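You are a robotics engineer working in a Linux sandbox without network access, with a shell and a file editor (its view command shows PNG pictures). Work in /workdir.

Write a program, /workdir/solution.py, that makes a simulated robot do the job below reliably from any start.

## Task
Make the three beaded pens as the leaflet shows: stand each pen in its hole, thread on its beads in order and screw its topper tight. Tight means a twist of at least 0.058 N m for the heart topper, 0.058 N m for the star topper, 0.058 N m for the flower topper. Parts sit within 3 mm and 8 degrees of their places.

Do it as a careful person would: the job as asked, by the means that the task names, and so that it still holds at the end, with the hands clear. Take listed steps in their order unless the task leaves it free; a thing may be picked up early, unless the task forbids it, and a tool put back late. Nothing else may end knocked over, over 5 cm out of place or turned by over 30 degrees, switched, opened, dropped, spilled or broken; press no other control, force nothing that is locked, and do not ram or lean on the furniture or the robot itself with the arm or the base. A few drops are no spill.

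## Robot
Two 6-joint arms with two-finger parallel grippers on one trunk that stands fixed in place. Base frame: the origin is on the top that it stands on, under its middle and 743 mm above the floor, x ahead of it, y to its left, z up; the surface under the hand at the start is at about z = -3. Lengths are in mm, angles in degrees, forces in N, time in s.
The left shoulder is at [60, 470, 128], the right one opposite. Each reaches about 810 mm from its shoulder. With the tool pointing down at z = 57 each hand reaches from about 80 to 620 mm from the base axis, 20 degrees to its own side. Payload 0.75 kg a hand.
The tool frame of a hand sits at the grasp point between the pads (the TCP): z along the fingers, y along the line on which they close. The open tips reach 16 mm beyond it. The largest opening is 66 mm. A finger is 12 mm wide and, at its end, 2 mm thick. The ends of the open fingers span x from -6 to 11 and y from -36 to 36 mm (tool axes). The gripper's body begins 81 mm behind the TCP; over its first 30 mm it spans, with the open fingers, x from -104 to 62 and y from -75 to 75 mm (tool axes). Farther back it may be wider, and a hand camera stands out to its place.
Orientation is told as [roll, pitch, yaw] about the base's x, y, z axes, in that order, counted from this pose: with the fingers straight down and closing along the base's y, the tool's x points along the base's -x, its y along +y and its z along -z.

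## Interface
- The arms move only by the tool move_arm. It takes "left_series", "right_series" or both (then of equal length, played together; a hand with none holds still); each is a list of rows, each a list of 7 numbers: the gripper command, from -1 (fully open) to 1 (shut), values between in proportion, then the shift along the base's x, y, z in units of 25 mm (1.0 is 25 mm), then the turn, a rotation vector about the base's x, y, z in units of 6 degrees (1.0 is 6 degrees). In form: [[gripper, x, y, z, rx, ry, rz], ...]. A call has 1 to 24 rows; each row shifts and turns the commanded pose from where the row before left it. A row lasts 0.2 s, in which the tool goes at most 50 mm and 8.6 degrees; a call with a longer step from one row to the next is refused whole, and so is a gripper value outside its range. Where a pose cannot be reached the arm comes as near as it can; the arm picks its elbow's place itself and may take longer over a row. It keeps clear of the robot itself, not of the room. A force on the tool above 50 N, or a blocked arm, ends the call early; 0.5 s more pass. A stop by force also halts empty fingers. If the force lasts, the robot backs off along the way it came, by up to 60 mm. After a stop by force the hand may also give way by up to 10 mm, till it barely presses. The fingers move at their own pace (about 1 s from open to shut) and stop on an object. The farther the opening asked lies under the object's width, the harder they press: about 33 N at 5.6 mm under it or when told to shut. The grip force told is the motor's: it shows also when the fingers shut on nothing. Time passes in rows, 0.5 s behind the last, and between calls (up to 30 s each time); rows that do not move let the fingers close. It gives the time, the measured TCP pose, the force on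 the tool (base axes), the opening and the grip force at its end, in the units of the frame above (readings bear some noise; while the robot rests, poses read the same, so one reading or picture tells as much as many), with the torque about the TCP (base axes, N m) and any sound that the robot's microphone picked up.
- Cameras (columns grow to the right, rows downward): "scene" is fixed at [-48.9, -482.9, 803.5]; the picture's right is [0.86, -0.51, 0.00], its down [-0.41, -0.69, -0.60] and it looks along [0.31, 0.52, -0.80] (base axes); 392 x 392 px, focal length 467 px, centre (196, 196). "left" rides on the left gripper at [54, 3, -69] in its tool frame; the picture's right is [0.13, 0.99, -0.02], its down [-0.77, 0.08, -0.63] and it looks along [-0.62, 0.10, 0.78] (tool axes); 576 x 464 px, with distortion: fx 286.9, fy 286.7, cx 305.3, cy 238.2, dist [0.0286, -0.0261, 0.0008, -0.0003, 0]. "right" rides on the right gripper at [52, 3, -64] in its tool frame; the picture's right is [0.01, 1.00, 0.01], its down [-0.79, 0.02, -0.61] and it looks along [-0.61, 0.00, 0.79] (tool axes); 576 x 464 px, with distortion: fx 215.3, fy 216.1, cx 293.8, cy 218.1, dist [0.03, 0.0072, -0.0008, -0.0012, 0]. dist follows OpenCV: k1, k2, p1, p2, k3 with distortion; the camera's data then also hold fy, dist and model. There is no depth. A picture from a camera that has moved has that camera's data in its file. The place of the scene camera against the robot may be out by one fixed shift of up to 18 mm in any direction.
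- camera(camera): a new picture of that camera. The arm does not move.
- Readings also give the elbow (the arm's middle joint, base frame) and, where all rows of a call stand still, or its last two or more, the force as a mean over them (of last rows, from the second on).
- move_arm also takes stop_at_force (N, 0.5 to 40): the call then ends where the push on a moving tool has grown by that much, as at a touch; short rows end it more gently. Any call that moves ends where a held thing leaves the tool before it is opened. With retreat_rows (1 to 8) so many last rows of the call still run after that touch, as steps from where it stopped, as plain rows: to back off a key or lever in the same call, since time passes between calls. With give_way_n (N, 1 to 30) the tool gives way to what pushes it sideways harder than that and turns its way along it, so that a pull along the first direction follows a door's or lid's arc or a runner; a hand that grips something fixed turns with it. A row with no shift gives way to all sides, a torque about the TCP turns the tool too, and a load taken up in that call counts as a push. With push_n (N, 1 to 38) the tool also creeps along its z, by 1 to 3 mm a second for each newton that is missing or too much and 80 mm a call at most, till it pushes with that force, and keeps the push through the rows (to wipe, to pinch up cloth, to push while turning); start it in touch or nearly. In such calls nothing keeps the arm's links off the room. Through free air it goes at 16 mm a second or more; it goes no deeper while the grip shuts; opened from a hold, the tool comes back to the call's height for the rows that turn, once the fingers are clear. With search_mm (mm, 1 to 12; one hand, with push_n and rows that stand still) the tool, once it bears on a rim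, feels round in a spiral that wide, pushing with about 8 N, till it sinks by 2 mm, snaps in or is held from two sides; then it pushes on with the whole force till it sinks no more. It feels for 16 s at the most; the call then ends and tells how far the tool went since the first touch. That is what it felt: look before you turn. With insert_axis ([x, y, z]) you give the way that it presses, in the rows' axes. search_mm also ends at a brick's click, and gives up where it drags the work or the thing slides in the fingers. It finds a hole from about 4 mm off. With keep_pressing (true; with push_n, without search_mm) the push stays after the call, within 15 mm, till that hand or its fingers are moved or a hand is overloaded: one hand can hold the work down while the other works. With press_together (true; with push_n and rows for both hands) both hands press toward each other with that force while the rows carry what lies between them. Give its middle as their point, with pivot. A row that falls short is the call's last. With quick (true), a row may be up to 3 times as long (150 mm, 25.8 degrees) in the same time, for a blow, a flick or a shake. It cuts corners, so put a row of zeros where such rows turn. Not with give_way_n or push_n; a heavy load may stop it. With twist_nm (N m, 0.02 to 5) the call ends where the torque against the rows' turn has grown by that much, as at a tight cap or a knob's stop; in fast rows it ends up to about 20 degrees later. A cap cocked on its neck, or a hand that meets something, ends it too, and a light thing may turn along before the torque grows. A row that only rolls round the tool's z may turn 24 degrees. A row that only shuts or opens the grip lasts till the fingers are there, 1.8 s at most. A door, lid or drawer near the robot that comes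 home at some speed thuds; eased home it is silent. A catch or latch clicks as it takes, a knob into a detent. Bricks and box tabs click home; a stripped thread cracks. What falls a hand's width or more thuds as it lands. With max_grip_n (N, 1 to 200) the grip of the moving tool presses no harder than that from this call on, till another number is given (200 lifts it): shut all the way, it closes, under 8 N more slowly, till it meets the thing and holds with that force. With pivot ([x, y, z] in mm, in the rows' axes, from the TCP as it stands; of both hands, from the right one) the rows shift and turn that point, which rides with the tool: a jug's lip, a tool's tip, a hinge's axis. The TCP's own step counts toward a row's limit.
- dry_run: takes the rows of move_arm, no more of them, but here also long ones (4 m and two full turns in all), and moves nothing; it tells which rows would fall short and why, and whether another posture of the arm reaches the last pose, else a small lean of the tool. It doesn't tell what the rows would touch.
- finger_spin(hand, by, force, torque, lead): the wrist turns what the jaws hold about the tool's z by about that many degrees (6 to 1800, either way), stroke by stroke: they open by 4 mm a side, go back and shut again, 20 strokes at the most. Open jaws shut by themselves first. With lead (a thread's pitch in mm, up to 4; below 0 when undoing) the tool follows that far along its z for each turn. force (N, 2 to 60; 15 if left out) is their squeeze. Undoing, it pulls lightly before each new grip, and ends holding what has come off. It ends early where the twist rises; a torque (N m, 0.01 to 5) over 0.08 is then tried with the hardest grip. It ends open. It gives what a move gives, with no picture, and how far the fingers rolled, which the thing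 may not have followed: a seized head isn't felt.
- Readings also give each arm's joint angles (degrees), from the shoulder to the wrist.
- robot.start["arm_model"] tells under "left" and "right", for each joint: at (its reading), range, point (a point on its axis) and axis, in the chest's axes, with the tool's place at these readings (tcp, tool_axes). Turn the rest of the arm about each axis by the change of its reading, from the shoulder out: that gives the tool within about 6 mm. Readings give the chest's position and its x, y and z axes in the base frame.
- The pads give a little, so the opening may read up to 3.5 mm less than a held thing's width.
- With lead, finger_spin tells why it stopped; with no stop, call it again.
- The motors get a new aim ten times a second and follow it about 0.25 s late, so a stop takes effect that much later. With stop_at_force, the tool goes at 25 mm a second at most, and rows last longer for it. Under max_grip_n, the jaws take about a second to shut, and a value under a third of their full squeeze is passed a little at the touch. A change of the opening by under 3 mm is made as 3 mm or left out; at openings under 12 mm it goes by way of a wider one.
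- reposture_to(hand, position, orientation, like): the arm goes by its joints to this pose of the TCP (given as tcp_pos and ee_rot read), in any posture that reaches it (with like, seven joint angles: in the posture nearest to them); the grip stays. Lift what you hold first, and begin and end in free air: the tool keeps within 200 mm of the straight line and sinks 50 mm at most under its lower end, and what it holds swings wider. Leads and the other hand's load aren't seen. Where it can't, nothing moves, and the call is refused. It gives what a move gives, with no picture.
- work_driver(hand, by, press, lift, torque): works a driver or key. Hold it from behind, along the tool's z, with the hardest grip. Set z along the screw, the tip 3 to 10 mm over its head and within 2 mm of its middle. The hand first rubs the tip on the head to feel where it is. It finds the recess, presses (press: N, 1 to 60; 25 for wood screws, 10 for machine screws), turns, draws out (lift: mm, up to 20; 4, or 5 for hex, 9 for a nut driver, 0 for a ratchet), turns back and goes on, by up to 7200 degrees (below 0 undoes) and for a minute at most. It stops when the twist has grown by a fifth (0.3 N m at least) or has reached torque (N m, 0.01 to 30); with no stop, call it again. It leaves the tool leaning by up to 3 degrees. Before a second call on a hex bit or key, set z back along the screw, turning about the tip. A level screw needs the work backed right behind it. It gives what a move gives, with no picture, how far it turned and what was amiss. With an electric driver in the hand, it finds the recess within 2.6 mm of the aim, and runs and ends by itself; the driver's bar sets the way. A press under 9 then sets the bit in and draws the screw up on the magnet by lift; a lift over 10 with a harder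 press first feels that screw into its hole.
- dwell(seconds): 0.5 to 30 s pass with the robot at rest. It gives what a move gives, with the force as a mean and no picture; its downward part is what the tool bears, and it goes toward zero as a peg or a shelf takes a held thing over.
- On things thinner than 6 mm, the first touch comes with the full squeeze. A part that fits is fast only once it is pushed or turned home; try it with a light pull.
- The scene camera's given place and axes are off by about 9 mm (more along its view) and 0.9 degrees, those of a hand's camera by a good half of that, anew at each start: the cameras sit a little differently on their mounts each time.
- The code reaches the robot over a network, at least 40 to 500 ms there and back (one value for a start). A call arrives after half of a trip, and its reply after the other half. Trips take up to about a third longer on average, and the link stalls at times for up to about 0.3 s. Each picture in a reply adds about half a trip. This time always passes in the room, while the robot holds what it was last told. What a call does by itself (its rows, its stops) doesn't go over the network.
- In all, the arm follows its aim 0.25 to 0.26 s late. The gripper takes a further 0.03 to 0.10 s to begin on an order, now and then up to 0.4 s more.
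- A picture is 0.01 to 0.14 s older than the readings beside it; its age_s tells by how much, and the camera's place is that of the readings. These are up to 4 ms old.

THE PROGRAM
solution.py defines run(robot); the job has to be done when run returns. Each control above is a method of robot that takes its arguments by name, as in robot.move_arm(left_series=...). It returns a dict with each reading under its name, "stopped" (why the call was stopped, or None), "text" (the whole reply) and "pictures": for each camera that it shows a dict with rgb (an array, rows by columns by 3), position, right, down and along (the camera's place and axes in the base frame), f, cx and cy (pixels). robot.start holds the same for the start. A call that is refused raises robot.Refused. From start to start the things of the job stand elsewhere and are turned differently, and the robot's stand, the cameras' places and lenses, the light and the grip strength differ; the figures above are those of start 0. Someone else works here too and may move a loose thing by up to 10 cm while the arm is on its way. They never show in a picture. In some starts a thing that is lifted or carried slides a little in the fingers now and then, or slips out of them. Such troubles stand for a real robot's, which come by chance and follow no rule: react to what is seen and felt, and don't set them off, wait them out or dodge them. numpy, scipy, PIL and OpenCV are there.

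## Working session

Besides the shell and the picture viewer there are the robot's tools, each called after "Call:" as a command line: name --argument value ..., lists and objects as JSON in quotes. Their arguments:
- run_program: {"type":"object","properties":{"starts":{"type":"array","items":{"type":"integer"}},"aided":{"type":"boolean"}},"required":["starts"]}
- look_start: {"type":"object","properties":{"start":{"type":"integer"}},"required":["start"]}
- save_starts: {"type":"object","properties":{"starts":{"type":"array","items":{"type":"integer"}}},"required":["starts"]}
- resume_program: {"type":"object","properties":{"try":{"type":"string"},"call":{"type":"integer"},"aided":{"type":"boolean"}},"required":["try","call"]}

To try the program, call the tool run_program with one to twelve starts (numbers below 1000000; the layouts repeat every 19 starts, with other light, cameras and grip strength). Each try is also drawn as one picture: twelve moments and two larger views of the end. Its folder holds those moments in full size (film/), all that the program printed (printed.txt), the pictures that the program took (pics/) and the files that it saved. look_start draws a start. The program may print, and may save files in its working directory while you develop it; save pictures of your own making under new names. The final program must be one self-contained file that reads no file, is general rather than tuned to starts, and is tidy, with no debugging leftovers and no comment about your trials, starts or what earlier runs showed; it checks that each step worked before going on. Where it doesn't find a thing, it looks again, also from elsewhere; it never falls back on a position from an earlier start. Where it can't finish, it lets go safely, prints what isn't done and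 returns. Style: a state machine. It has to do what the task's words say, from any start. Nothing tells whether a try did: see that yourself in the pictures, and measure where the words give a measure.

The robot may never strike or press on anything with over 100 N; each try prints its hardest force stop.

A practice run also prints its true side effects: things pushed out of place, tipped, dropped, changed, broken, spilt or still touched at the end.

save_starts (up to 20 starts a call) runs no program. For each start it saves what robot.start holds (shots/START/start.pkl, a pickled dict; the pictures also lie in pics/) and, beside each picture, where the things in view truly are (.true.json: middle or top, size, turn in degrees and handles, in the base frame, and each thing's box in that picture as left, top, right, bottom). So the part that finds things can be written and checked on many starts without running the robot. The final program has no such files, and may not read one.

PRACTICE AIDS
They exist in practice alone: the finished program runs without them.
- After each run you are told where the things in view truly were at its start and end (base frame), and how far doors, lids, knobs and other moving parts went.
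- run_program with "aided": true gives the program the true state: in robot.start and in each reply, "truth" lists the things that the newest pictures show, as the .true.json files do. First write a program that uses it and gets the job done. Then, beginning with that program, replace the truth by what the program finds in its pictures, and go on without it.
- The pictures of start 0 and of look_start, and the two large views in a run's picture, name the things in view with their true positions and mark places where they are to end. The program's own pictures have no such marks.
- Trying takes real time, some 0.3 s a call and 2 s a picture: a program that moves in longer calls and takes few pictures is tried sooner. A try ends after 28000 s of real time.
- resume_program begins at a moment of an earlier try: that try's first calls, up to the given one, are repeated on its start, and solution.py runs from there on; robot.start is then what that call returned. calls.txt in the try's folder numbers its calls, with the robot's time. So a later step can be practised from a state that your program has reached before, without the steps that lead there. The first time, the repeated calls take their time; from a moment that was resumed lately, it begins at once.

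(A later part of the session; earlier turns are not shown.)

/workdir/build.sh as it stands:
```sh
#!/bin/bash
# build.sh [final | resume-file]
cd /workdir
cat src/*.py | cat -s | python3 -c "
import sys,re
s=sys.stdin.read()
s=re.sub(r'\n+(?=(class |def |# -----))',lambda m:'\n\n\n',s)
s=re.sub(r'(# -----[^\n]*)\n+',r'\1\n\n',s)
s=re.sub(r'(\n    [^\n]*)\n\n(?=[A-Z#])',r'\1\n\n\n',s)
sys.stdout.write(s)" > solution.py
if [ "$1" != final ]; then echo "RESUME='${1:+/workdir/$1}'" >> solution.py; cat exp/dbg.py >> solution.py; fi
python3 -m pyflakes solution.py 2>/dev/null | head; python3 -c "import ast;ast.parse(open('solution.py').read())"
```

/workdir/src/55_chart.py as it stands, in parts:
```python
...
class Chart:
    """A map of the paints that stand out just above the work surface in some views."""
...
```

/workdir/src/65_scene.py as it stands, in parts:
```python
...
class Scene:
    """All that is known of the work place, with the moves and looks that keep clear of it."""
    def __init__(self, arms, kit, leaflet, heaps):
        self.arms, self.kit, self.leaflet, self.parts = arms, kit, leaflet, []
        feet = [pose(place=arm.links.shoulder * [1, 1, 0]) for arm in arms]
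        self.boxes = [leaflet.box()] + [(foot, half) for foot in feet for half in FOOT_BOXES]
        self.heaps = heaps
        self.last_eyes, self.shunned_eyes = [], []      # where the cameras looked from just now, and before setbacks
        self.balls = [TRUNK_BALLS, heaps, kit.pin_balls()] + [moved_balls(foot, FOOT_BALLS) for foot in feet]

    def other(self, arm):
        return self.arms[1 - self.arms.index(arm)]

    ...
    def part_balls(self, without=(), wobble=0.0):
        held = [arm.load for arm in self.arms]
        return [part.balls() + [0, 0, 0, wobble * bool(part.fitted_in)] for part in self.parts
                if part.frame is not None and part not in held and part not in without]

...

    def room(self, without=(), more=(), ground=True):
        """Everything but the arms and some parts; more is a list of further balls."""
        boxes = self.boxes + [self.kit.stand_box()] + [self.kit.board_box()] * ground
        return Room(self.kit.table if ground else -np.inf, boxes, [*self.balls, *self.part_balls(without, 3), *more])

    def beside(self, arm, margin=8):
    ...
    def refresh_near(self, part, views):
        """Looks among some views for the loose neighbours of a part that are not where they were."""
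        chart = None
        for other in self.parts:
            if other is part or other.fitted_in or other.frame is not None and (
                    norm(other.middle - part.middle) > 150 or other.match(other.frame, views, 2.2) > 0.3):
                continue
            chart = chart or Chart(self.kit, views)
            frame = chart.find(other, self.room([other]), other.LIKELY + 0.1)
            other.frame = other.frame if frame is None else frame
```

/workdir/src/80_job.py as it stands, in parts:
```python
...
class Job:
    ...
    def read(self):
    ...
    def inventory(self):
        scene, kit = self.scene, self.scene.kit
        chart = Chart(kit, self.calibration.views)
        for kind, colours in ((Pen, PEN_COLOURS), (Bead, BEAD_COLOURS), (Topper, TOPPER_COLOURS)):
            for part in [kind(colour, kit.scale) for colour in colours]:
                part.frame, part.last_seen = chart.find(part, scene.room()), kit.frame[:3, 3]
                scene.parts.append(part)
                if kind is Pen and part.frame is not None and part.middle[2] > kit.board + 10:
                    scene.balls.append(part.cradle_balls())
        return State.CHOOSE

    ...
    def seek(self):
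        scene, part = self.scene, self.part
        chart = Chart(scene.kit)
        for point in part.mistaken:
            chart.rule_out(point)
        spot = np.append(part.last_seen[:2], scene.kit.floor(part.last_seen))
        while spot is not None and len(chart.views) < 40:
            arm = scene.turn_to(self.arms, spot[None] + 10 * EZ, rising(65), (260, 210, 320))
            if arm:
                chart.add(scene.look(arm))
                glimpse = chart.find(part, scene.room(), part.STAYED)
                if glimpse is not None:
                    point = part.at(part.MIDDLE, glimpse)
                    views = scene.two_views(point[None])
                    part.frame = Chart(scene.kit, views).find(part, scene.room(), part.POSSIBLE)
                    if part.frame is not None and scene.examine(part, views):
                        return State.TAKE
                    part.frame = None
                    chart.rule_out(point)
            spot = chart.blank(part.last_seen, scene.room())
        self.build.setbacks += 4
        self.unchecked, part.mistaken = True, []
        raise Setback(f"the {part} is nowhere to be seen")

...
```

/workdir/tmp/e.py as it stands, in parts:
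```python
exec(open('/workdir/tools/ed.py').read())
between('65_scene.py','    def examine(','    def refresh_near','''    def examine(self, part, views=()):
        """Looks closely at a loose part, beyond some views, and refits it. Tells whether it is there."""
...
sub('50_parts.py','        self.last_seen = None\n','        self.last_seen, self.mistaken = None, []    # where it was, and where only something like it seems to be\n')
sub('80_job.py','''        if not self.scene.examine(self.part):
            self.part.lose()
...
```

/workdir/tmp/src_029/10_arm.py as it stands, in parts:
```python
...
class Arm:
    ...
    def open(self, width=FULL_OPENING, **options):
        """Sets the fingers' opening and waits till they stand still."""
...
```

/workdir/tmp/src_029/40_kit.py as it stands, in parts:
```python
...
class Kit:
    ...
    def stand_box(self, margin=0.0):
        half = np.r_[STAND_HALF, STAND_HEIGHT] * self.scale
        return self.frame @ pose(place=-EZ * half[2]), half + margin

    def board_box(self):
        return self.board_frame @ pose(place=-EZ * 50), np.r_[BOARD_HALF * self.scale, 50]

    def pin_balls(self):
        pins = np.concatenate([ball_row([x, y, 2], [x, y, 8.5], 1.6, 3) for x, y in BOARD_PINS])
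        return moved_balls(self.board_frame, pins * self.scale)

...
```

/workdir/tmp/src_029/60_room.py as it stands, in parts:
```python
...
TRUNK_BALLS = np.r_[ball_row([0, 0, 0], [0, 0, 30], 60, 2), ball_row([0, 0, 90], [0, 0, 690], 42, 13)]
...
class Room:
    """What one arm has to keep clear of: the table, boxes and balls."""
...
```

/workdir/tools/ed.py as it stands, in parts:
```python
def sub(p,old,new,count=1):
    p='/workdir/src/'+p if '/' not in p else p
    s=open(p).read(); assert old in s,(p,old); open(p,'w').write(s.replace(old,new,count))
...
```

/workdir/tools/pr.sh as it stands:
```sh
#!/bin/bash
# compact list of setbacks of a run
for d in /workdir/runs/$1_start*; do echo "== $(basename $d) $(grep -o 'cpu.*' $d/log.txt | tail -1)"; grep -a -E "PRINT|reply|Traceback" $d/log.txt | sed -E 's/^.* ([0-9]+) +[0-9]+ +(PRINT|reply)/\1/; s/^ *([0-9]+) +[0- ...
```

```bash
cd /workdir && cat src/50_parts.py
```

```text
# --------------------------------------------------------------------------- the parts

def best_views(views, point, count):
    """A few of the views that show the surroundings of a point: sharp ones, from different sides."""
    around = point + np.r_[12 * ring(6), [[0, 0, 0]]]
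    worth = np.array([view.arm.clarity * view.sees(around).mean() ** 3 / view.grain(point) for view in views])
    sides = unit([view.place - point for view in views])
    chosen = []
    while len(chosen) < count and worth.max() > 0.01:
        best = worth.argmax()
        chosen.append(views[best])
        worth = worth * np.minimum(0.2 + angle_between(sides, sides[best]) / (40 * DEG), 1)
        worth[best] = 0
    return chosen


def scattered(frames, by):
    return np.concatenate([shifted(frames, step) for step in [np.zeros(3), *(by * ring(6))]])


def no_doubt(frames):
    return 0.0


class Hold(NamedTuple):
    """Ways to pinch a part at one point."""

    point: np.ndarray
    closings: np.ndarray    # lines on which the fingers may close
    width: float
    costs: np.ndarray
    leeway: float = 4.6     # how much higher they may grip


class Part:
    """A loose part. The z axis of its frame points up once it is fitted."""

    BALLS = np.zeros((0, 4))    # its rough shape
    MIDDLE = 0.0                # height of the middle of its coloured body
    LYING = 0.0                 # height of its axis where it lies on a surface
    SPREAD = np.zeros(6)        # how far a first guess at its frame may be off
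    BULK = 17.0                 # rough radius of its coloured body
    LIKELY, POSSIBLE = 0.48, 0.43   # the least scores at which it counts as found: by its outline, and with more to go by
    STAYED = 0.35               # the least score at which it counts as still in the fingers
    FOLD = 1                    # how often its body looks the same in a turn about its y axis
    ENTRY = 0.0                 # height of the end that meets its seat
    PUSHED, ENOUGH = 0.0, 0.0   # how far it is led onto its seat, and from how far on it may be let go
    PLAY, SLANT = 0.0, 0.0      # how far off the seat's line and direction it may be there
    WATCHED, WATCHED_FROM = (), 0   # heights over that end to watch meanwhile, and the elevation to do so from
    GRIP = 200                  # the most squeeze in N with which it is carried

    def __init__(self, colour, scale):
        self.colour, self.scale, self.frame = colour, scale, None
        self.fitted_in = None   # the seat that it is on
        self.last_seen, self.mistaken = None, []    # where it was, and where only something like it seems to be

    def __str__(self):
        return f"{self.colour} {type(self).__name__.lower()}"

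    @property
    def axis(self):
        return self.frame[:3, 2]

    @property
    def middle(self):
        return self.at(self.MIDDLE)

    def at(self, height, frame=None):
        return apply(self.frame if frame is None else frame, EZ * height * self.scale)

    def balls(self, frame=None):
        return moved_balls(self.frame if frame is None else frame, self.BALLS * self.scale)

    def body(self, eye):
        """The outer edges of its coloured body, in its own frame and size."""
        raise NotImplementedError

    def metal(self, eye):
        """The outer edges of its metal piece."""
        return []

    def details(self, eye):
        """Further edges that help a close fit."""
        return []

    def marks(self, eye):
        """The edges by which it is recognised."""
        return self.body(eye)

    def outline(self, frames, view, pieces=None):
        eye = eye_in(frames, self.scale, view)
        edges = [edge for piece in pieces or (self.body, self.metal, self.details) for edge in piece(eye)]
        return Outline.joined(edges).placed(frames, self.scale)

    def nudged(self, frames, values):
        """Frames shifted, and turned about the part's middle."""
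        middle = pose(place=EZ * self.MIDDLE * self.scale)
        return nudged(frames @ middle, values) @ inverse(middle)

    def resting(self, spot):
        """The ways in which it may rest with its middle over a spot of a surface."""
        axes = about(2, np.arange(0, 360, 15) * DEG) @ about(0, 90 * DEG)
        return pose(axes, spot + (EZ * self.LYING - axes[..., 2] * self.MIDDLE) * self.scale)

    def propped(self, spot):
        """The rarer ways: on an edge, or leaning on something."""
        return self.resting(spot + 5 * EZ)

    def set_on(self, axes, spot):
        """Frames with some axes in which it touches a surface, its middle over a spot of it."""
        frames = pose(axes, -axes[..., 2] * self.MIDDLE * self.scale)
        return shifted(frames, spot - EZ * np.min(self.balls(frames) @ [0, 0, 1, -1], -1, keepdims=True))

    def holds(self):
        """The ways to pinch it as it lies."""
        raise NotImplementedError

    def ways_up(self):
        """The frames that describe it equally well."""
        return [self.frame]

    def laid_flat(self):
        """Its axes after the least turn with which it rests on a level surface."""
        raise NotImplementedError

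    def axis_seen(self, views):
        """Whether the views show which way it points."""
        return self.match(self.frame, views, 1.3, self.metal) > 0.42

    def aspect(self, toward):
        """How poorly a camera in each of some directions would show how it lies."""
        return rising(50)(toward)

    def seated(self, seat):
        """The frames that it may have on a seat."""
        raise NotImplementedError

    def squared(self, hold):
        """Its frame in the tool's once the pads have pressed it straight."""
        return hold

    def lose(self):
        self.last_seen = self.last_seen if self.frame is None else self.middle
        self.frame = self.fitted_in = None

    def match(self, frames, views, step=1.3, piece=None):
        """For each of some frames, how well the views show it, or one piece of it, there; 0 to 1."""
        total, count = 0.0, 0.0
        for view in views:
            points, outward, seen, paints = self.outline(frames, view, [piece or self.marks])
            offset = outward * max(step, 1.7 * view.grain(points.reshape(-1, 3)[0]))
            inner, outer = view.colours(view.project(points - offset)), view.colours(view.project(points + offset))
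            score = view.likeness(inner, paints) * (0.2 + 0.8 * ramp(contrast(inner, outer), 0.08, 0.12))
            score = score * (1 - 0.6 * view.likeness(outer, paints) * (paints > PAINT["white"]))
            visible = view.sees(points)
            total = total + np.sum(seen * np.where(visible, score, 0.1), -1)
            count = count + np.sum(seen * np.where(visible, 1, 0.3), -1)
        return total / np.maximum(count, 1)

    def traced(self, frame, view):
        """How much of the body's outline a view shows in any colour, for gloss may pale its paint."""
        edges = self.outline(frame, view, [self.body])
        return Fit([view], lambda *_: Outline.of(*edges[:3]), [1], [1.5]).share

    def distinct(self, frames, count):
        """The first few frames that differ clearly from each other."""
        balls, chosen, left = self.balls(frames), [], np.arange(len(frames))
        while len(left) and len(chosen) < count:
            chosen.append(left[0])
            left = left[norm(balls[left] - balls[left[0]]).max(-1) > 6]
        return frames[chosen]

    def search(self, frames, views, spread, doubt=no_doubt):
        """The frames near some first guesses that suit the body best, by a narrowing random search."""
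        rng = np.random.default_rng(0)
        frames = self.distinct(frames[np.argsort(doubt(frames) - self.match(frames, views, 2.2))], 6)
        for narrowing in 0.62 ** np.arange(5):
            steps = rng.normal(size=(len(frames), 30, 6)) * spread * narrowing
            steps[:, 0] = 0
            tried = self.nudged(np.repeat(frames, 30, 0), steps.reshape(-1, 6))
            scores = (self.match(tried, views, max(2.2 * narrowing, 0.9)) - doubt(tried)).reshape(-1, 30)
            frames = tried[np.arange(len(frames)) * 30 + scores.argmax(1)][np.argsort(-scores.max(1))]
        return self.distinct(frames, 2)

    def fitted(self, frame, views, spread, pieces=None):
        """A frame after a fit to the edges, and how well it then suits the views."""
        fit = Fit(views, lambda values, view: self.outline(self.nudged(frame, values), view, pieces),
                  spread, (3, 2, 1.5))
        frame = self.nudged(frame, fit.values)
        return frame, float(np.sqrt(fit.share * self.match(frame, views)))

    def righted(self, frame, views):
        """Of the frames in which the body looks the same, the one that suits the rest of the part."""
        twins = self.nudged(frame, np.outer(np.arange(self.FOLD), [0, 0, 0, 0, 2 * np.pi / self.FOLD, 0]))
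        places = [self.outline(twin, views[0], [self.metal]).points.mean(0) for twin in twins]
        return twins[np.argmax([self.match(twin, best_views(views, place, 5), 1.3, self.metal)
                                for twin, place in zip(twins, places)])]

    def found(self, guesses, views):
        """Its frame near some first guesses, and how well that suits the views."""
        close = best_views(views, self.at(self.MIDDLE, guesses[0]), 4)
        if not close:
            return guesses[0], 0.0
        frame, score = max((self.fitted(frame, close, self.SPREAD, [self.body])
                            for frame in self.search(guesses, close, self.SPREAD)), key=lambda result: result[1])
        return self.fitted(self.righted(frame, views), close, self.SPREAD) if score > 0.3 else (frame, score)

    def refound(self, views, spread, guesses=None, doubt=no_doubt):
        """Its frame after a small move, and how well that suits the views. doubt tells what speaks against frames."""
        stayed = self.fitted(self.frame, views, spread)
        starts = self.search(self.frame[None] if guesses is None else guesses, views, spread, doubt)
        return max([stayed, *(self.fitted(frame, views, spread) for frame in starts)],
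                   key=lambda result: result[1] - doubt(result[0]) + 0.02 * (result is stayed))


class Seat(Part):
    """Something on which other parts are fitted."""

    MOUTH = 0.0             # height at which they meet it
    WOBBLE = np.zeros(6)    # how far it moves at a touch

    def put(self, frame):
        """Sets its frame, and the frames of what goes with it."""
        raise NotImplementedError

    def swayed(self):
        """The frames into which a touch may have brought it."""
        raise NotImplementedError

    def doubt(self, frames):
        """What speaks against some frames."""
        return 0.0

    def track(self, views, guesses=None):
        frame, score = self.refound(views, self.WOBBLE, self.swayed() if guesses is None else guesses, self.doubt)
        if score < self.POSSIBLE:
            raise SeatLost(f"the {self} is not where it was")
        self.put(frame)


class Hole(Seat):
    """A hole of the stand, as a pen's seat. The frame lies in its mouth and moves with the stand."""

    DEPTH, MOUTH, POSSIBLE = 36.0, 0.0, 0.48
    WOBBLE = np.array([2, 2, 1e-6, 1e-6, 1e-6, 0.02])
    BALLS = ball_row(-100 * EY, 100 * EY, 0, 3)

    def __init__(self, kit, index):
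        self.kit, self.offset = kit, pose(place=EY * (1 - index) * HOLE_PITCH * kit.scale)
        self.colour, self.scale, self.beads = "any", kit.scale, []

    def __str__(self):
        return "stand"

    @property
    def frame(self):
        return self.kit.frame @ self.offset

    def put(self, frame):
        self.kit.frame = frame @ inverse(self.offset)

    def body(self, eye):
        middle = self.offset[:3, 3] / self.scale
        return [stand_outline(eye + middle).shifted(-middle)]

    def swayed(self):
        return self.nudged(self.frame, np.random.default_rng(0).normal(size=(60, 6)) * self.WOBBLE
                           * np.linspace(0, 2, 60)[:, None])

    def carried_off(self, views):
        """The likeliest frames after the stand has been moved a long way."""
        steps = np.array(list(itertools.product(range(-110, 111, 5), range(-112, 113, 7), [0])))
        sets = [self.frame @ pose(about(2, angle * DEG), steps) for angle in range(-45, 46, 3)]
        scores = np.concatenate([self.match(frames, views, 4.5) for frames in sets])
        return np.concatenate(sets)[np.argsort(-scores)[:30]]


class Pen(Seat):
    """The frame lies at the writing tip. A standing pen is the seat of its beads and its topper."""

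    CONE, BARREL, COLLAR, LENGTH = 11.0, 79.0, 82.0, 142.3      # heights at which its pieces end
    RADIUS, ROD_RADIUS = 6.0, 1.5
    MIDDLE, LYING, CRADLED, FOLD = 45.0, RADIUS, 15.0, 2
    SPREAD = np.array([3, 3, 14, 0.08, 0.08, 1e-6])
    BALLS = np.r_[[[0, 0, 3, 3]], ball_row(13 * EZ, 77 * EZ, RADIUS, 12), ball_row(85 * EZ, 141 * EZ, 1.8, 12)]
    PUSHED, ENOUGH, PLAY, SLANT = 23.0, 15.0, 4.0, 3 * DEG
    WATCHED, WATCHED_FROM = (3, 15, 30, 45), 28
    MOUTH, WOBBLE = LENGTH, np.array([1, 1, 0.1, 0.02, 0.02, 1e-6])
    LEAN = 4 * DEG      # the most that its hole allows

    def __init__(self, colour, scale):
        super().__init__(colour, scale)
        self.beads = []

    def bead_height(self, level):
        return self.COLLAR + Bead.HEIGHT * (level + 0.5)

    def riding(self, height):
        """The frame of something on the rod."""
        return self.frame @ pose(place=EZ * height * self.scale)

    def put(self, frame):
        self.frame = frame
        for level, bead in enumerate(self.beads):
            bead.frame = self.riding(self.bead_height(level))

    def seated(self, hole):
        leans = np.array(list(itertools.product(np.linspace(-3, 3, 11) * DEG, repeat=2)))
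        half = pose(place=-EZ * Hole.DEPTH / 2 * self.scale)
        return hole.frame @ half @ pose(turn(np.c_[leans, 0 * leans[:, 0]])) @ half

    def swayed(self):
        return self.seated(self.fitted_in)

    def doubt(self, frames):
        return 0.1 * np.maximum(angle_between(frames[..., :3, 2], self.fitted_in.axis) - self.LEAN, 0) / DEG

    def cradle_balls(self):
        """Balls round the two cradles that it lies in."""
        side = unit(np.cross(self.axis, EZ))
        return np.concatenate([ball_row(self.at(height) - EZ * drop - 7 * side, self.at(height) - EZ * drop + 7 * side, 4.5, 3)
                               for height in (20.5, 72) for drop in (2, 9)])

    def body(self, eye):
        near = dot(ring(12), unit(eye * [1, 1, 0])) > 0.4
        foot = Hole.DEPTH if self.fitted_in else self.CONE
        barrel = flanks(eye, np.linspace(foot + 2, self.BARREL - 3, 12), self.RADIUS, self.colour)
        grazed = (unit(eye - barrel.points)[..., 2] > 0.8) & bool(self.fitted_in)
        edges = [barrel._replace(paints=np.where(grazed, PAINT["any"], barrel.paints)),
                 circle(eye, self.CONE * EZ, self.RADIUS, 12, -99 * EZ, self.colour).only(near & (not self.fitted_in)),
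                 circle(eye, self.BARREL * EZ, self.RADIUS, 12, 99 * EZ, self.colour).only(near & (not self.beads))]
        for level, bead in enumerate(self.beads):
            edge = bead.body(eye - self.bead_height(level) * EZ)[0]
            free = (np.abs(edge.outward[..., 2]) < 0.5) | (edge.outward[..., 2] > 0) & (bead is self.beads[-1])
            edges.append(edge.shifted(self.bead_height(level) * EZ).only(free))
        return edges

    def metal(self, eye):
        bare = self.bead_height(len(self.beads) - 0.5) + 2
        return [flanks(eye, np.arange(self.LENGTH - 1, bare, -2.5), self.ROD_RADIUS)]

    def details(self, eye):
        from_above = unit(eye - self.COLLAR * EZ)[..., 2] > 0.6
        far = dot(ring(24), unit(eye * [1, 1, 0])) < 0.1
        return [circle(eye, self.COLLAR * EZ, self.RADIUS, 24).only(from_above & far & (not self.beads))]

    def marks(self, eye):
        """Once it stands, the rod tells most about its lean."""
        return self.body(eye) + self.metal(eye) * bool(self.fitted_in)

    def holds(self):
        rolls = np.array([0, -20, 20]) * DEG
        closings = turn(np.outer(rolls, self.axis)) @ unit(np.cross(self.axis, EZ))
        return [Hold(self.at(height), closings, 2 * self.RADIUS * self.scale, 2 * np.abs(rolls) + cost)
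                for height, cost in ((54, 0), (48, 0.3), (62, 0.3), (70, 1), (77, 2), (38, 2), (28, 2), (16, 2))]

    def laid_flat(self):
        return swing(self.axis, across(self.axis + 1e-3 * EX, EZ)) @ self.frame[:3, :3]

    def squared(self, hold):
        return turned(hold, swing(hold[:3, 2], across(hold[:3, 2], EY)), PINCH)

    def resting(self, spot):
        return np.r_[super().resting(spot), super().resting(spot + EZ * (self.CRADLED - self.LYING) * self.scale)]

    def propped(self, spot):
        headings, tilts = np.array(list(itertools.product(range(0, 360, 12), (60, 72, 82, 98, 108)))).T * DEG
        return scattered(self.set_on(about(2, headings) @ about(0, tilts), spot), 8)


class Bead(Part):
    """The frame lies in the middle."""

    RADIUS, HEIGHT, WIDTH = 9.85, 18.0, 19.0
    LYING, BULK, LIKELY, POSSIBLE = 9.2, RADIUS, 0.64, 0.52
    SPREAD = np.array([3, 3, 3, 1e-6, 1e-6, 1e-6])
    BALLS = np.array([[0, 0, 0, RADIUS]])
    ENTRY, PUSHED, ENOUGH, PLAY, SLANT = -HEIGHT / 2, 12.0, 7.0, 3.8, 9 * DEG
    WATCHED, WATCHED_FROM = (-30, -12, -1, 3, 9), 38

    def body(self, eye):
        toward, near = unit(eye), self.RADIUS / np.maximum(norm(eye), 20)[..., None]
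        side = unit(np.cross(toward, [0.53, 0.31, 0.79]))
        spokes = ring(28)[:, :1] * side + ring(28)[:, 1:2] * np.cross(toward, side)
        outward = toward * near + spokes * np.sqrt(1 - near ** 2)
        return [Outline.of(self.RADIUS * outward, outward, True, self.colour)]

    def resting(self, spot):
        return pose(place=spot + EZ * self.LYING * self.scale)[None]

    def holds(self):
        level = ring(16)[:8] @ about(2, np.arctan2(self.axis[1], self.axis[0])).T
        closings = unit(np.concatenate([level + rise * EZ for rise in (0, -0.25, 0.25)]))
        closings = closings[np.abs(closings @ self.axis) < 0.4]
        return [Hold(self.middle, closings, self.WIDTH * self.scale,
                     3 * np.abs(closings @ self.axis) + 2 * np.abs(closings[:, 2]))]

    def ways_up(self):
        return [self.frame, self.frame @ pose(about(0, np.pi))]

    def laid_flat(self):
        return self.frame[:3, :3]

    def bore_evidence(self, middle, bores, views):
        """How strongly the views speak for a dark mouth at the ends of each of some bores, or against it."""
        side = unit(np.cross(bores, [0.53, 0.31, 0.79]))
        spokes = ring(12)[:, :1] * side[:, None] + ring(12)[:, 1:2] * np.cross(bores, side)[:, None]
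        total = np.zeros(len(bores))
        for view in views:
            toward = unit(view.place - middle)
            ends = (bores * np.sign(bores @ toward)[:, None])[:, None]
            within, around = (middle + self.scale * (height * ends + radius * spokes)
                              for height, radius in ((9.0, 2.2), (8.6, 4.7)))
            dark, light = (norm(view.colours(view.project(points))) for points in (within, around))
            darkness = np.tanh(4 - 4 * dark / np.maximum(light, 0.02))
            seen = ramp(unit(around - middle) @ toward, 0.25, 0.2) * view.sees(around) * view.sees(within)
            total += np.mean(seen * (darkness - 0.2), 1) * ramp(np.abs(bores @ toward), 0.25, 0.2)
        return total

    def axis_seen(self, views):
        return self.bore_evidence(self.middle, self.axis[None], views)[0] > 0.45

    def aspect(self, toward):
        return 0.6 * rising(45)(toward) + 3 * np.maximum(0.75 - np.abs(toward @ self.axis), 0)

    def seated(self, pen):
        return pen.riding(np.arange(pen.bead_height(len(pen.beads)), pen.LENGTH + 10, 3)[:, None])

    def found(self, guesses, views):
        frame, score = super().found(guesses, views)
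        evidence = self.bore_evidence(frame[:3, 3], frame[None, :3, 2], best_views(views, frame[:3, 3], 8))[0]
        return frame, score + 0.2 * np.clip(evidence, 0, 1) - 0.06

    def refound(self, views, spread, guesses=None, doubt=no_doubt):
        """Its bore is taken to lie as before unless the views clearly say otherwise."""
        frame, score = super().refound(views, spread, guesses, doubt)
        bores = np.r_[[EZ], dome(1500)] @ self.frame[:3, :3].T
        evidence = self.bore_evidence(frame[:3, 3], bores, views) - 0.5 * angle_between(bores, self.axis)
        bore = self.axis
        if evidence.max() > max(evidence[0], 0.1) + 0.15:
            bore = np.exp(evidence / 0.03) * (bores @ bores[evidence.argmax()] > 0.95) @ bores
        return pose(swing(self.axis, bore) @ self.frame[:3, :3], frame[:3, 3]), score

    def righted(self, frame, views):
        """On a level surface it stands on an end, or else its bore leans far."""
        middle, bores = frame[:3, 3], dome(1500)
        evidence = self.bore_evidence(middle, bores, best_views(views, middle, 8))
        agreement = bores @ bores[evidence.argmax()]
        bore = unit(np.exp(evidence / 0.05) * agreement * (np.abs(agreement) > 0.95) @ bores)
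        return pose(swing(EZ, EZ if bore[2] > 0.96 else bore), middle)


def heart_shape():
    t = np.linspace(0, 2 * np.pi, 40, endpoint=False)
    t = t + 0.38 * np.sin(2 * t) * np.abs(np.cos(t))
    rise = 13 * np.cos(t) - 5 * np.cos(2 * t) - 2 * np.cos(3 * t) - np.cos(4 * t)
    return np.c_[13.6 * np.sin(t) ** 3, 0 * t, 22.9 + 0.85 * rise]


def star_shape():
    corners = ring(10)[:, [1, 2, 0]] * np.resize([14.8, 7.5], (10, 1)) + 21 * EZ
    return np.linspace(corners, np.roll(corners, -1, 0), 4, endpoint=False, axis=1).reshape(-1, 3)


def flower_shape():
    petals = 8.9 + 4.45 * np.abs(np.cos(np.arange(48) * np.pi / 8))
    return ring(48)[:, [1, 2, 0]] * petals[:, None] + 22.5 * EZ


class Topper(Part):
    """The frame lies in the socket's mouth; its y axis is at right angles to the faces."""

    SOCKET, SOCKET_RADIUS, LYING = 8.5, 5.4, 6.0
    SPREAD = np.array([2.5, 2.5, 2.5, 0.2, 0.15, 0.15])
    PUSHED, ENOUGH, PLAY, SLANT = 6.0, 2.2, 2.2, 5 * DEG
    WATCHED, WATCHED_FROM = (-3, 3, 10), 18
    RESTS, SEATED = 4.0, 5.0    # how far the rod is in the socket before the thread takes, and at the end
    # By colour: name, the face's outline, its middle and fold, and half the thickness.
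    KINDS = {"red": ("heart", heart_shape(), 22.0, 1, 5.85),
             "yellow": ("star", star_shape(), 21.0, 5, 5.4),
             "orange": ("flower", flower_shape(), 22.5, 6, 5.4)}

    def __init__(self, colour, scale):
        super().__init__(colour, scale)
        self.name, self.corners, self.MIDDLE, self.FOLD, self.half_thickness = self.KINDS[colour]
        following = np.roll(self.corners, -1, 0)
        self.edge, self.tangents = (self.corners + following) / 2, unit(following - self.corners)
        self.normals = np.cross(self.tangents, EY)
        spokes = self.corners - self.MIDDLE * EZ
        self.bearings, self.reaches = np.arctan2(spokes[:, 0], spokes[:, 2]), norm(spokes)
        rim_balls = self.corners[::4] - 5 * unit(spokes[::4])
        self.BALLS = np.r_[ball_row(5.5 * EZ, self.MIDDLE * EZ, 5.8, 3), np.c_[rim_balls, [5.5] * len(rim_balls)]]

    def __str__(self):
        return f"{self.name} topper"

    def passes(self, eye, points):
        """Whether the camera's rays through points pass the body by."""
        rays = eye - points
        slope = rays / np.where(np.abs(rays[..., 1:2]) < 1, 1, rays[..., 1:2])
        free = True
        for y in np.linspace(-1, 1, 4) * self.half_thickness:
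            spot = points + slope * (y - points[..., 1:2]) - self.MIDDLE * EZ
            reach = np.interp(np.arctan2(spot[..., 0], spot[..., 2]), self.bearings, self.reaches, period=2 * np.pi)
            free = free & (np.hypot(spot[..., 0], spot[..., 2]) > reach)
        return free

    def body(self, eye):
        turned_to = dot(self.normals, eye - self.edge) > 0
        face = np.where(turned_to == (eye[..., 1] > 0), -1, 1)[..., None] * EY
        points = self.edge + face * self.half_thickness
        ends = ((turned_to != np.roll(turned_to, 1, -1)) & (self.reaches > 11) & (self.corners[:, 2] > 12)
                & (np.abs(unit(eye)[..., 1]) < 0.75))
        return [rim(eye, points, self.tangents, self.normals + face,
                    self.passes(eye, points + 0.8 * self.normals), self.colour),
                rim(eye, self.corners, EY, self.normals + np.roll(self.normals, 1, 0), ends, self.colour)]

    def metal(self, eye):
        mouth = (dot(ring(12), eye) > 0) != (eye[..., 2] < 0)
        edges = [flanks(eye, np.linspace(1, self.SOCKET - 1.5, 4), self.SOCKET_RADIUS, "brass"),
                 circle(eye, 0, self.SOCKET_RADIUS, 12, -EZ, "brass").only(mouth)]
        return [edge.only(self.passes(eye, edge.points)) for edge in edges]

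    def details(self, eye):
        points = self.edge + np.sign(eye[..., 1:2]) * EY * self.half_thickness
        seen = (dot(self.normals, unit(eye - self.edge)) > 0.25) & (np.abs(unit(eye)[..., 1]) > 0.3)
        return [rim(eye, points, self.tangents, self.normals, seen)]

    def resting(self, spot):
        return scattered(np.r_[super().resting(spot), pose(about(2, np.arange(0, 180, 20) * DEG), spot)], 3.5)

    def propped(self, spot):
        headings, tilts, rolls = np.array(list(itertools.product(
            range(0, 360, 24), (0, 45), range(0, 360 // self.FOLD, 24)))).T * DEG
        return scattered(self.set_on(about(2, headings) @ about(0, tilts) @ about(1, rolls + np.pi / 2), spot), 4)

    def holds(self):
        holds = [Hold(self.at(self.MIDDLE + 1), self.frame[None, :3, 1], 2 * self.LYING * self.scale, np.zeros(1), 10.0)]
        corners = np.r_[self.corners, np.outer(np.linspace(-1, 1, 7), self.SOCKET_RADIUS * EX)]
        for slant, distance in itertools.product(np.arange(-75, 91, 15) * DEG, (-4.5, 0, 4.5)):
            chord = pose(about(1, slant), self.MIDDLE * EZ) @ pose(place=distance * EZ)
            along, _, aside = apply(inverse(chord), corners).T
            along, aside = along[np.abs(aside) < 9], aside[np.abs(aside) < 9]
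            touches = [aside[np.abs(along - end) < 0.25] for end in (along.min(), along.max())]
            off_line = max(max(touch.min(), -touch.max(), 0) for touch in touches)
            if off_line < 2.8:
                point = apply(self.frame, apply(chord, EX * (along.min() + along.max()) / 2) * self.scale)
                holds.append(Hold(point, (self.frame @ chord)[None, :3, 0], np.ptp(along) * self.scale,
                                  np.full(1, (2.0 if slant else 0.5) + 0.6 * off_line)))
        return [hold for hold in holds if abs(hold.closings[0, 2]) < 0.6]

    def seated(self, pen):
        return pen.riding(pen.LENGTH - self.RESTS) @ pose(about(2, np.arange(0, 180, 10) * DEG))

    def laid_flat(self):
        face = self.frame[:3, 1]
        return swing(self.axis if self.axis[2] > 0.8 else face * np.copysign(1, face[2]), EZ) @ self.frame[:3, :3]

    def squared(self, hold):
        face = hold[:3, 1]
        return turned(hold, swing(face, EY * face[1] if abs(face[1]) > 0.7 else across(face, EY)), PINCH)
```

```bash
cd /workdir && python3 - <<'E'
exec(open('tools/ed.py').read())
sub('65_scene.py',"""        self.heaps = heaps
""","""        self.heaps, self.pins = heaps, kit.pin_balls()
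""")
sub('65_scene.py',"[TRUNK_BALLS, heaps, kit.pin_balls()] +","[TRUNK_BALLS, heaps] +")
sub('65_scene.py','''    def room(self, without=(), more=(), ground=True):
        """Everything but the arms and some parts; more is a list of further balls."""
        boxes = self.boxes + [self.kit.stand_box()] + [self.kit.board_box()] * ground
        return Room(self.kit.table if ground else -np.inf, boxes, [*self.balls, *self.part_balls(without, 3), *more])
''','''    def room(self, without=(), more=(), ground=True, pins=True):
        """Everything but the arms and some parts; more is a list of further balls."""
        boxes = self.boxes + [self.kit.stand_box()] + [self.kit.board_box()] * ground
        balls = self.balls + [self.pins] * pins + self.part_balls(without, 3)
        return Room(self.kit.table if ground else -np.inf, boxes, [*balls, *more])

    def find(self, part, chart, least=None):
        """A loose part's frame by a chart, or None. It lies outside all other things, but may sit on a pin."""
        return chart.find(part, self.room([part], pins=False), least)
''')
sub('65_scene.py',"chart.find(other, self.room([other]), other.LIKELY + 0.1)","self.find(other, chart, other.LIKELY + 0.1)")
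sub('80_job.py',"chart.find(part, scene.room()), kit","scene.find(part, chart), kit")
sub('80_job.py',"chart.find(part, scene.room(), part.STAYED)","scene.find(part, chart, part.STAYED)")
sub('80_job.py',"Chart(scene.kit, views).find(part, scene.room(), part.POSSIBLE)","scene.find(part, Chart(scene.kit, views), part.POSSIBLE)")
E
cat >> exp/dbg.py <<'E'
def _scs(s,d):
    s.__dict__.update(d)
    if 'pins' not in d: s.pins=s.balls.pop(2)
Scene.__setstate__=_scs
E
ls runs/032_start53/dump | grep _S_ | sed -n 30,70p; tools/pr.sh 032
```

```text
0336_S_CHECK.pkl
0341_S_LOCATE.pkl
0346_S_TAKE.pkl
0359_S_FIT.pkl
0374_S_CHECK.pkl
0379_S_LOCATE.pkl
0385_S_TAKE.pkl
0399_S_FIT.pkl
0418_S_CHECK.pkl
0423_S_LOCATE.pkl
0428_S_TAKE.pkl
0440_S_FIT.pkl
0454_S_CHECK.pkl
0459_S_SEEK.pkl
0522_S_CHECK.pkl
0522_S_RECOVER.pkl
0528_S_RECOVER.pkl
0528_S_SEEK.pkl
0602_S_CHECK.pkl
0602_S_RECOVER.pkl
0609_S_RECOVER.pkl
0609_S_SEEK.pkl
0669_S_LOCATE.pkl
0669_S_RECOVER.pkl
0674_S_TAKE.pkl
0685_S_FIT.pkl
0702_S_CHECK.pkl
0707_S_LOCATE.pkl
0712_S_TAKE.pkl
0723_S_FIT.pkl
0738_S_CHECK.pkl
0744_S_TIGHTEN.pkl
0852_S_LOCATE.pkl
0859_S_TAKE.pkl
0873_S_FIT.pkl
0889_S_CHECK.pkl
0895_S_TIGHTEN.pkl
0993_S_FACE.pkl
0999_S_FACE.pkl
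1003_S_FINISH.pkl
== 032_start46 cpu 97 mem 317
741 flower topper is tight at 0.10 N m
912 star topper is tight at 0.10 N m
1080 heart topper is tight at 0.10 N m
1120 all three pens are done
== 032_start47 cpu 175 mem 326
694 flower topper is tight at 0.13 N m
742 check: star topper is not in its place
812 seek: star topper is nowhere to be seen
907 star topper is tight at 0.15 N m
926 take: heart topper is no longer where it was
1050 heart topper is tight at 0.11 N m
1074 all three pens are done
== 032_start48 cpu 101 mem 317
429 locate: white bead has to be looked for anew
677 flower topper is tight at 0.10 N m
751 tighten: fingers do not get down round star topper
862 star topper is tight at 0.13 N m
1027 heart topper is tight at 0.10 N m
1051 all three pens are done
== 032_start49 cpu 115 mem 291
303 fit: white bead has turned in fingers
728 flower topper is tight at 0.15 N m
770 fit: star topper has turned in fingers x2
894 star topper is tight at 0.12 N m
1040 heart topper is tight at 0.11 N m
1065 all three pens are done
== 032_start50 cpu 96 mem 331
708 flower topper is tight at 0.12 N m
855 star topper is tight at 0.11 N m
991 heart topper is tight at 0.11 N m
1016 all three pens are done
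== 032_start51 cpu 117 mem 305
698 flower topper is tight at 0.11 N m
881 star topper is tight at 0.13 N m
1027 heart topper is tight at 0.10 N m
1052 all three pens are done
== 032_start52 cpu 100 mem 310
710 flower topper is tight at 0.12 N m
850 star topper is tight at 0.13 N m
1007 heart topper is tight at 0.10 N m
1033 all three pens are done
== 032_start53 cpu 124 mem 295
522 seek: teal bead is nowhere to be seen x3
528 check: teal bead is not in its place x2
844 flower topper is tight at 0.10 N m
984 heart topper is tight at 0.11 N m
1005 not done: fit teal bead, fit star topper, tighten star topper, turn star topper to front
== 032_start56 cpu 109 mem 319
181 locate: yellow bead has to be looked for anew
677 flower topper is tight at 0.11 N m
803 star topper is tight at 0.10 N m
943 heart topper is tight at 0.15 N m
968 all three pens are done
== 032_start60 cpu 99 mem 316
194 take: fingers do not get down to yellow bead
558 take: fingers have missed flower topper
565 locate: flower topper has to be looked for anew
700 flower topper is tight at 0.10 N m
843 star topper is tight at 0.12 N m
988 heart topper is tight at 0.12 N m
1012 all three pens are done
```

```bash
cd /workdir && tools/L 032_start47 700 830 | cut -c1-130; echo; tools/L 032_start47 915 935
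```

```text
 703 LOCATE star topper
 709 refound star topper 0.81 [137. 94.7 -4.8] tilt 90 | err [0. 0.5 0. ] tilt 90
 709 TAKE star topper
 709 grasp left cost 1.5 z [-0.2 0.5 -0.8] y [0.9 0.3 0. ] open 45 [137. 94.7 -4.8] tilt 90 | err [0. 0.5 0. ] tilt 90
 713 above [137.3 94.6 -4.8] tilt 90 | err [0.2 0.4 0. ] tilt 90
 715 lift 8.7 by 15.0
 716 settled [-0.8 -0.7 0.1]
 719 lift 8.1 by 15.4
 720 held 27.7 exp 28.7
 720 FIT star topper
 727 refound star topper 0.66 [312.2 26.6 189.1] tilt 2 | err [ 1.2 0.4 -0.1] tilt 2
 727 refound teal pen 0.81 [312.1 27.2 79.7] tilt 2 | err [-0.9 2. 0.5] tilt 2
 727 gauge depth -18.7 aside 2.5 slant 0.7 right [311.9 26.5 189.2] tilt 2 | err [ 0.9 0.3 -0. ] tilt 2
 729 settled [-0.3 -0.1 -0.6]
 731 refound star topper 0.75 [313.1 25.1 172.3] tilt 2 | err [1.1 1. 0.1] tilt 2
 731 refound teal pen 0.80 [312.9 26.3 79.7] tilt 1 | err [-0.2 1.2 0.5] tilt 2
 731 gauge depth -1.8 aside 0.3 slant 2.3 right [313.1 25.1 172.3] tilt 2 | err [1.1 1. 0.1] tilt 2
 734 refound star topper 0.73 [314.4 24.5 165.9] tilt 1 | err [ 1.3 0.3 -0.3] tilt 1
 734 refound teal pen 0.81 [313.9 25.8 79.7] tilt 1 | err [0.9 0.7 0.5] tilt 0
 734 gauge depth 4.6 aside 0.4 slant 0.7 right [314.3 24.5 165.9] tilt 1 | err [ 1.3 0.3 -0.3] tilt 1
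 737 CHECK star topper
 742 refound stand 0.78 
 742 refound teal pen 0.70 [313.1 24. 79.7] tilt 2 | err [ 0.1 -0.2 0.5] tilt 1
 742 refound star topper 0.33 [314.9 20. 169.8] tilt 6 | err [ 1.9 -2.1 3.5] tilt 1
 742 PRINT check: the star topper is not in its place
 742 RECOVER star topper
 742 SEEK star topper
 752 refound star topper 0.25 [335.6 0. 60.3] tilt 20 | err [ 22.6 -22.1 -105.9] tilt 1
 812 PRINT seek: the star topper is nowhere to be seen
 812 RECOVER star topper
 812 CHECK star topper
 818 refound stand 0.80 
 818 refound teal pen 0.81 [313.2 24. 79.7] tilt 1 | err [ 0.1 -0.1 0.5] tilt 1
 818 refound star topper 0.67 [313. 21.8 166.3] tilt 1 | err [-0. -0.4 0.1] tilt 1
 818 TIGHTEN star topper
 830 refound stand 0.78 
 830 refound teal pen 0.86 [313. 23.3 79.8] tilt 2 | err [-0. 1.1 0.6] tilt 2
 830 refound star topper 0.56 [312.6 20.2 166.5] tilt 1 | err [-0.4 0. 0.3] tilt 2

 915 LOCATE heart topper
 921 refound heart topper 0.80 [232.6 -81. 7.4] tilt 88 | err [-0.4 0.9 0.2] tilt 90
 921 TAKE heart topper
 921 grasp right cost 2.2 z [ 0.7 0.2 -0.7] y [ 0.2 -1. 0. ] open 44 [232.5 -81. 7.6] tilt 89 | err [-0.5 0.8 0.3] tilt 90
 926 PRINT take: the heart topper is no longer where it was
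 926 RECOVER heart topper
 926 LOCATE heart topper
 933 refound heart topper 0.87 [233.3 -80.9 7.1] tilt 90 | err [ 0.3 0.9 -0.1] tilt 90
 933 TAKE heart topper
 933 grasp left cost 3.7 z [ 0.4 0.1 -0.9] y [-0.2 1. -0. ] open 44 [233.3 -80.9 7.1] tilt 90 | err [ 0.3 0.9 -0.1] tilt 90
```

```bash
cd /workdir && ./build.sh runs/032_start53/dump/0459_S_SEEK.pkl; cat tools/see.py tools/pic.py tools/dd.py
```

```text
# see.py run pattern lo hi
exec(open('/workdir/tools/dd.py').read())
ims=[]
for f in dumps(sys.argv[1],'refound_'+sys.argv[2],*map(int,sys.argv[3:5])):
    part,views,spread,guesses,(frame,score)=load(f)
    for v in views[:3]:
        c=part.at(90,frame) if isinstance(part,Pen) and part.fitted_in else None
        ims.append(show(part,frame,v,text='%s %s %.2f'%(os.path.basename(f)[:4],v.arm.side[0],score),centre=c))
        if len(sys.argv)>5: ims.append(show(part,frame,v,centre=c,dots=False))
sheet(ims[:30],6)
# pic.py run:call ...
exec(open('/workdir/tools/dd.py').read())
sheet([label(picture(x.split(':')[0],int(x.split(':')[1]))['rgb'][::-1,::-1].copy(),x) for x in sys.argv[1:]],3,scale=.9)
exec(open('/workdir/tools/dev.py').read())
_s=open('/workdir/exp/dbg.py').read(); exec(_s[:_s.index('def run(robot)')]); del print
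def dumps(run,pat='refound*',lo=0,hi=9999):
    return [f for f in sorted(glob.glob('/workdir/runs/%s/dump/*_%s.pkl'%(run,pat))) if lo<=int(os.path.basename(f)[:4])<=hi]
def show(part,frame,v,size=None,px=220,text='',centre=None,dots=True):
    c=part.at(part.MIDDLE,frame) if centre is None else centre
    size=(size or {'Pen':190,'Bead':45,'Topper':70,'Hole':260}[type(part).__name__])/v.grain(c)
    im=draw(v,part.outline(frame,v),size,px/size,centre=c,show=dots)
    return label(im,text)
def picture(run,n):
    r='/workdir/runs/'+run
    C=[int(l.split()[0]) for l in open(r+'/calls.txt') if 'camera' in l]; P=sorted((p for p in os.listdir(r+'/pics') if p.endswith('png') and int(p.split('_')[0])),key=lambda p:int(p.split('_')[0]))
    m=dict(zip(C[::-1],P[::-1])); f=r+'/pics/'+m[max(c for c in m if c<=n)]
    d=json.load(open(f[:-4]+'.json')); d['rgb']=cv2.imread(f)[:,:,::-1].copy(); d['side']=f.split('_')[-1][:-4]; return d
```

```bash
cd /workdir && python3 tools/see.py 032_start47 'star*' 740 835 1
```

```text
(no output)
```

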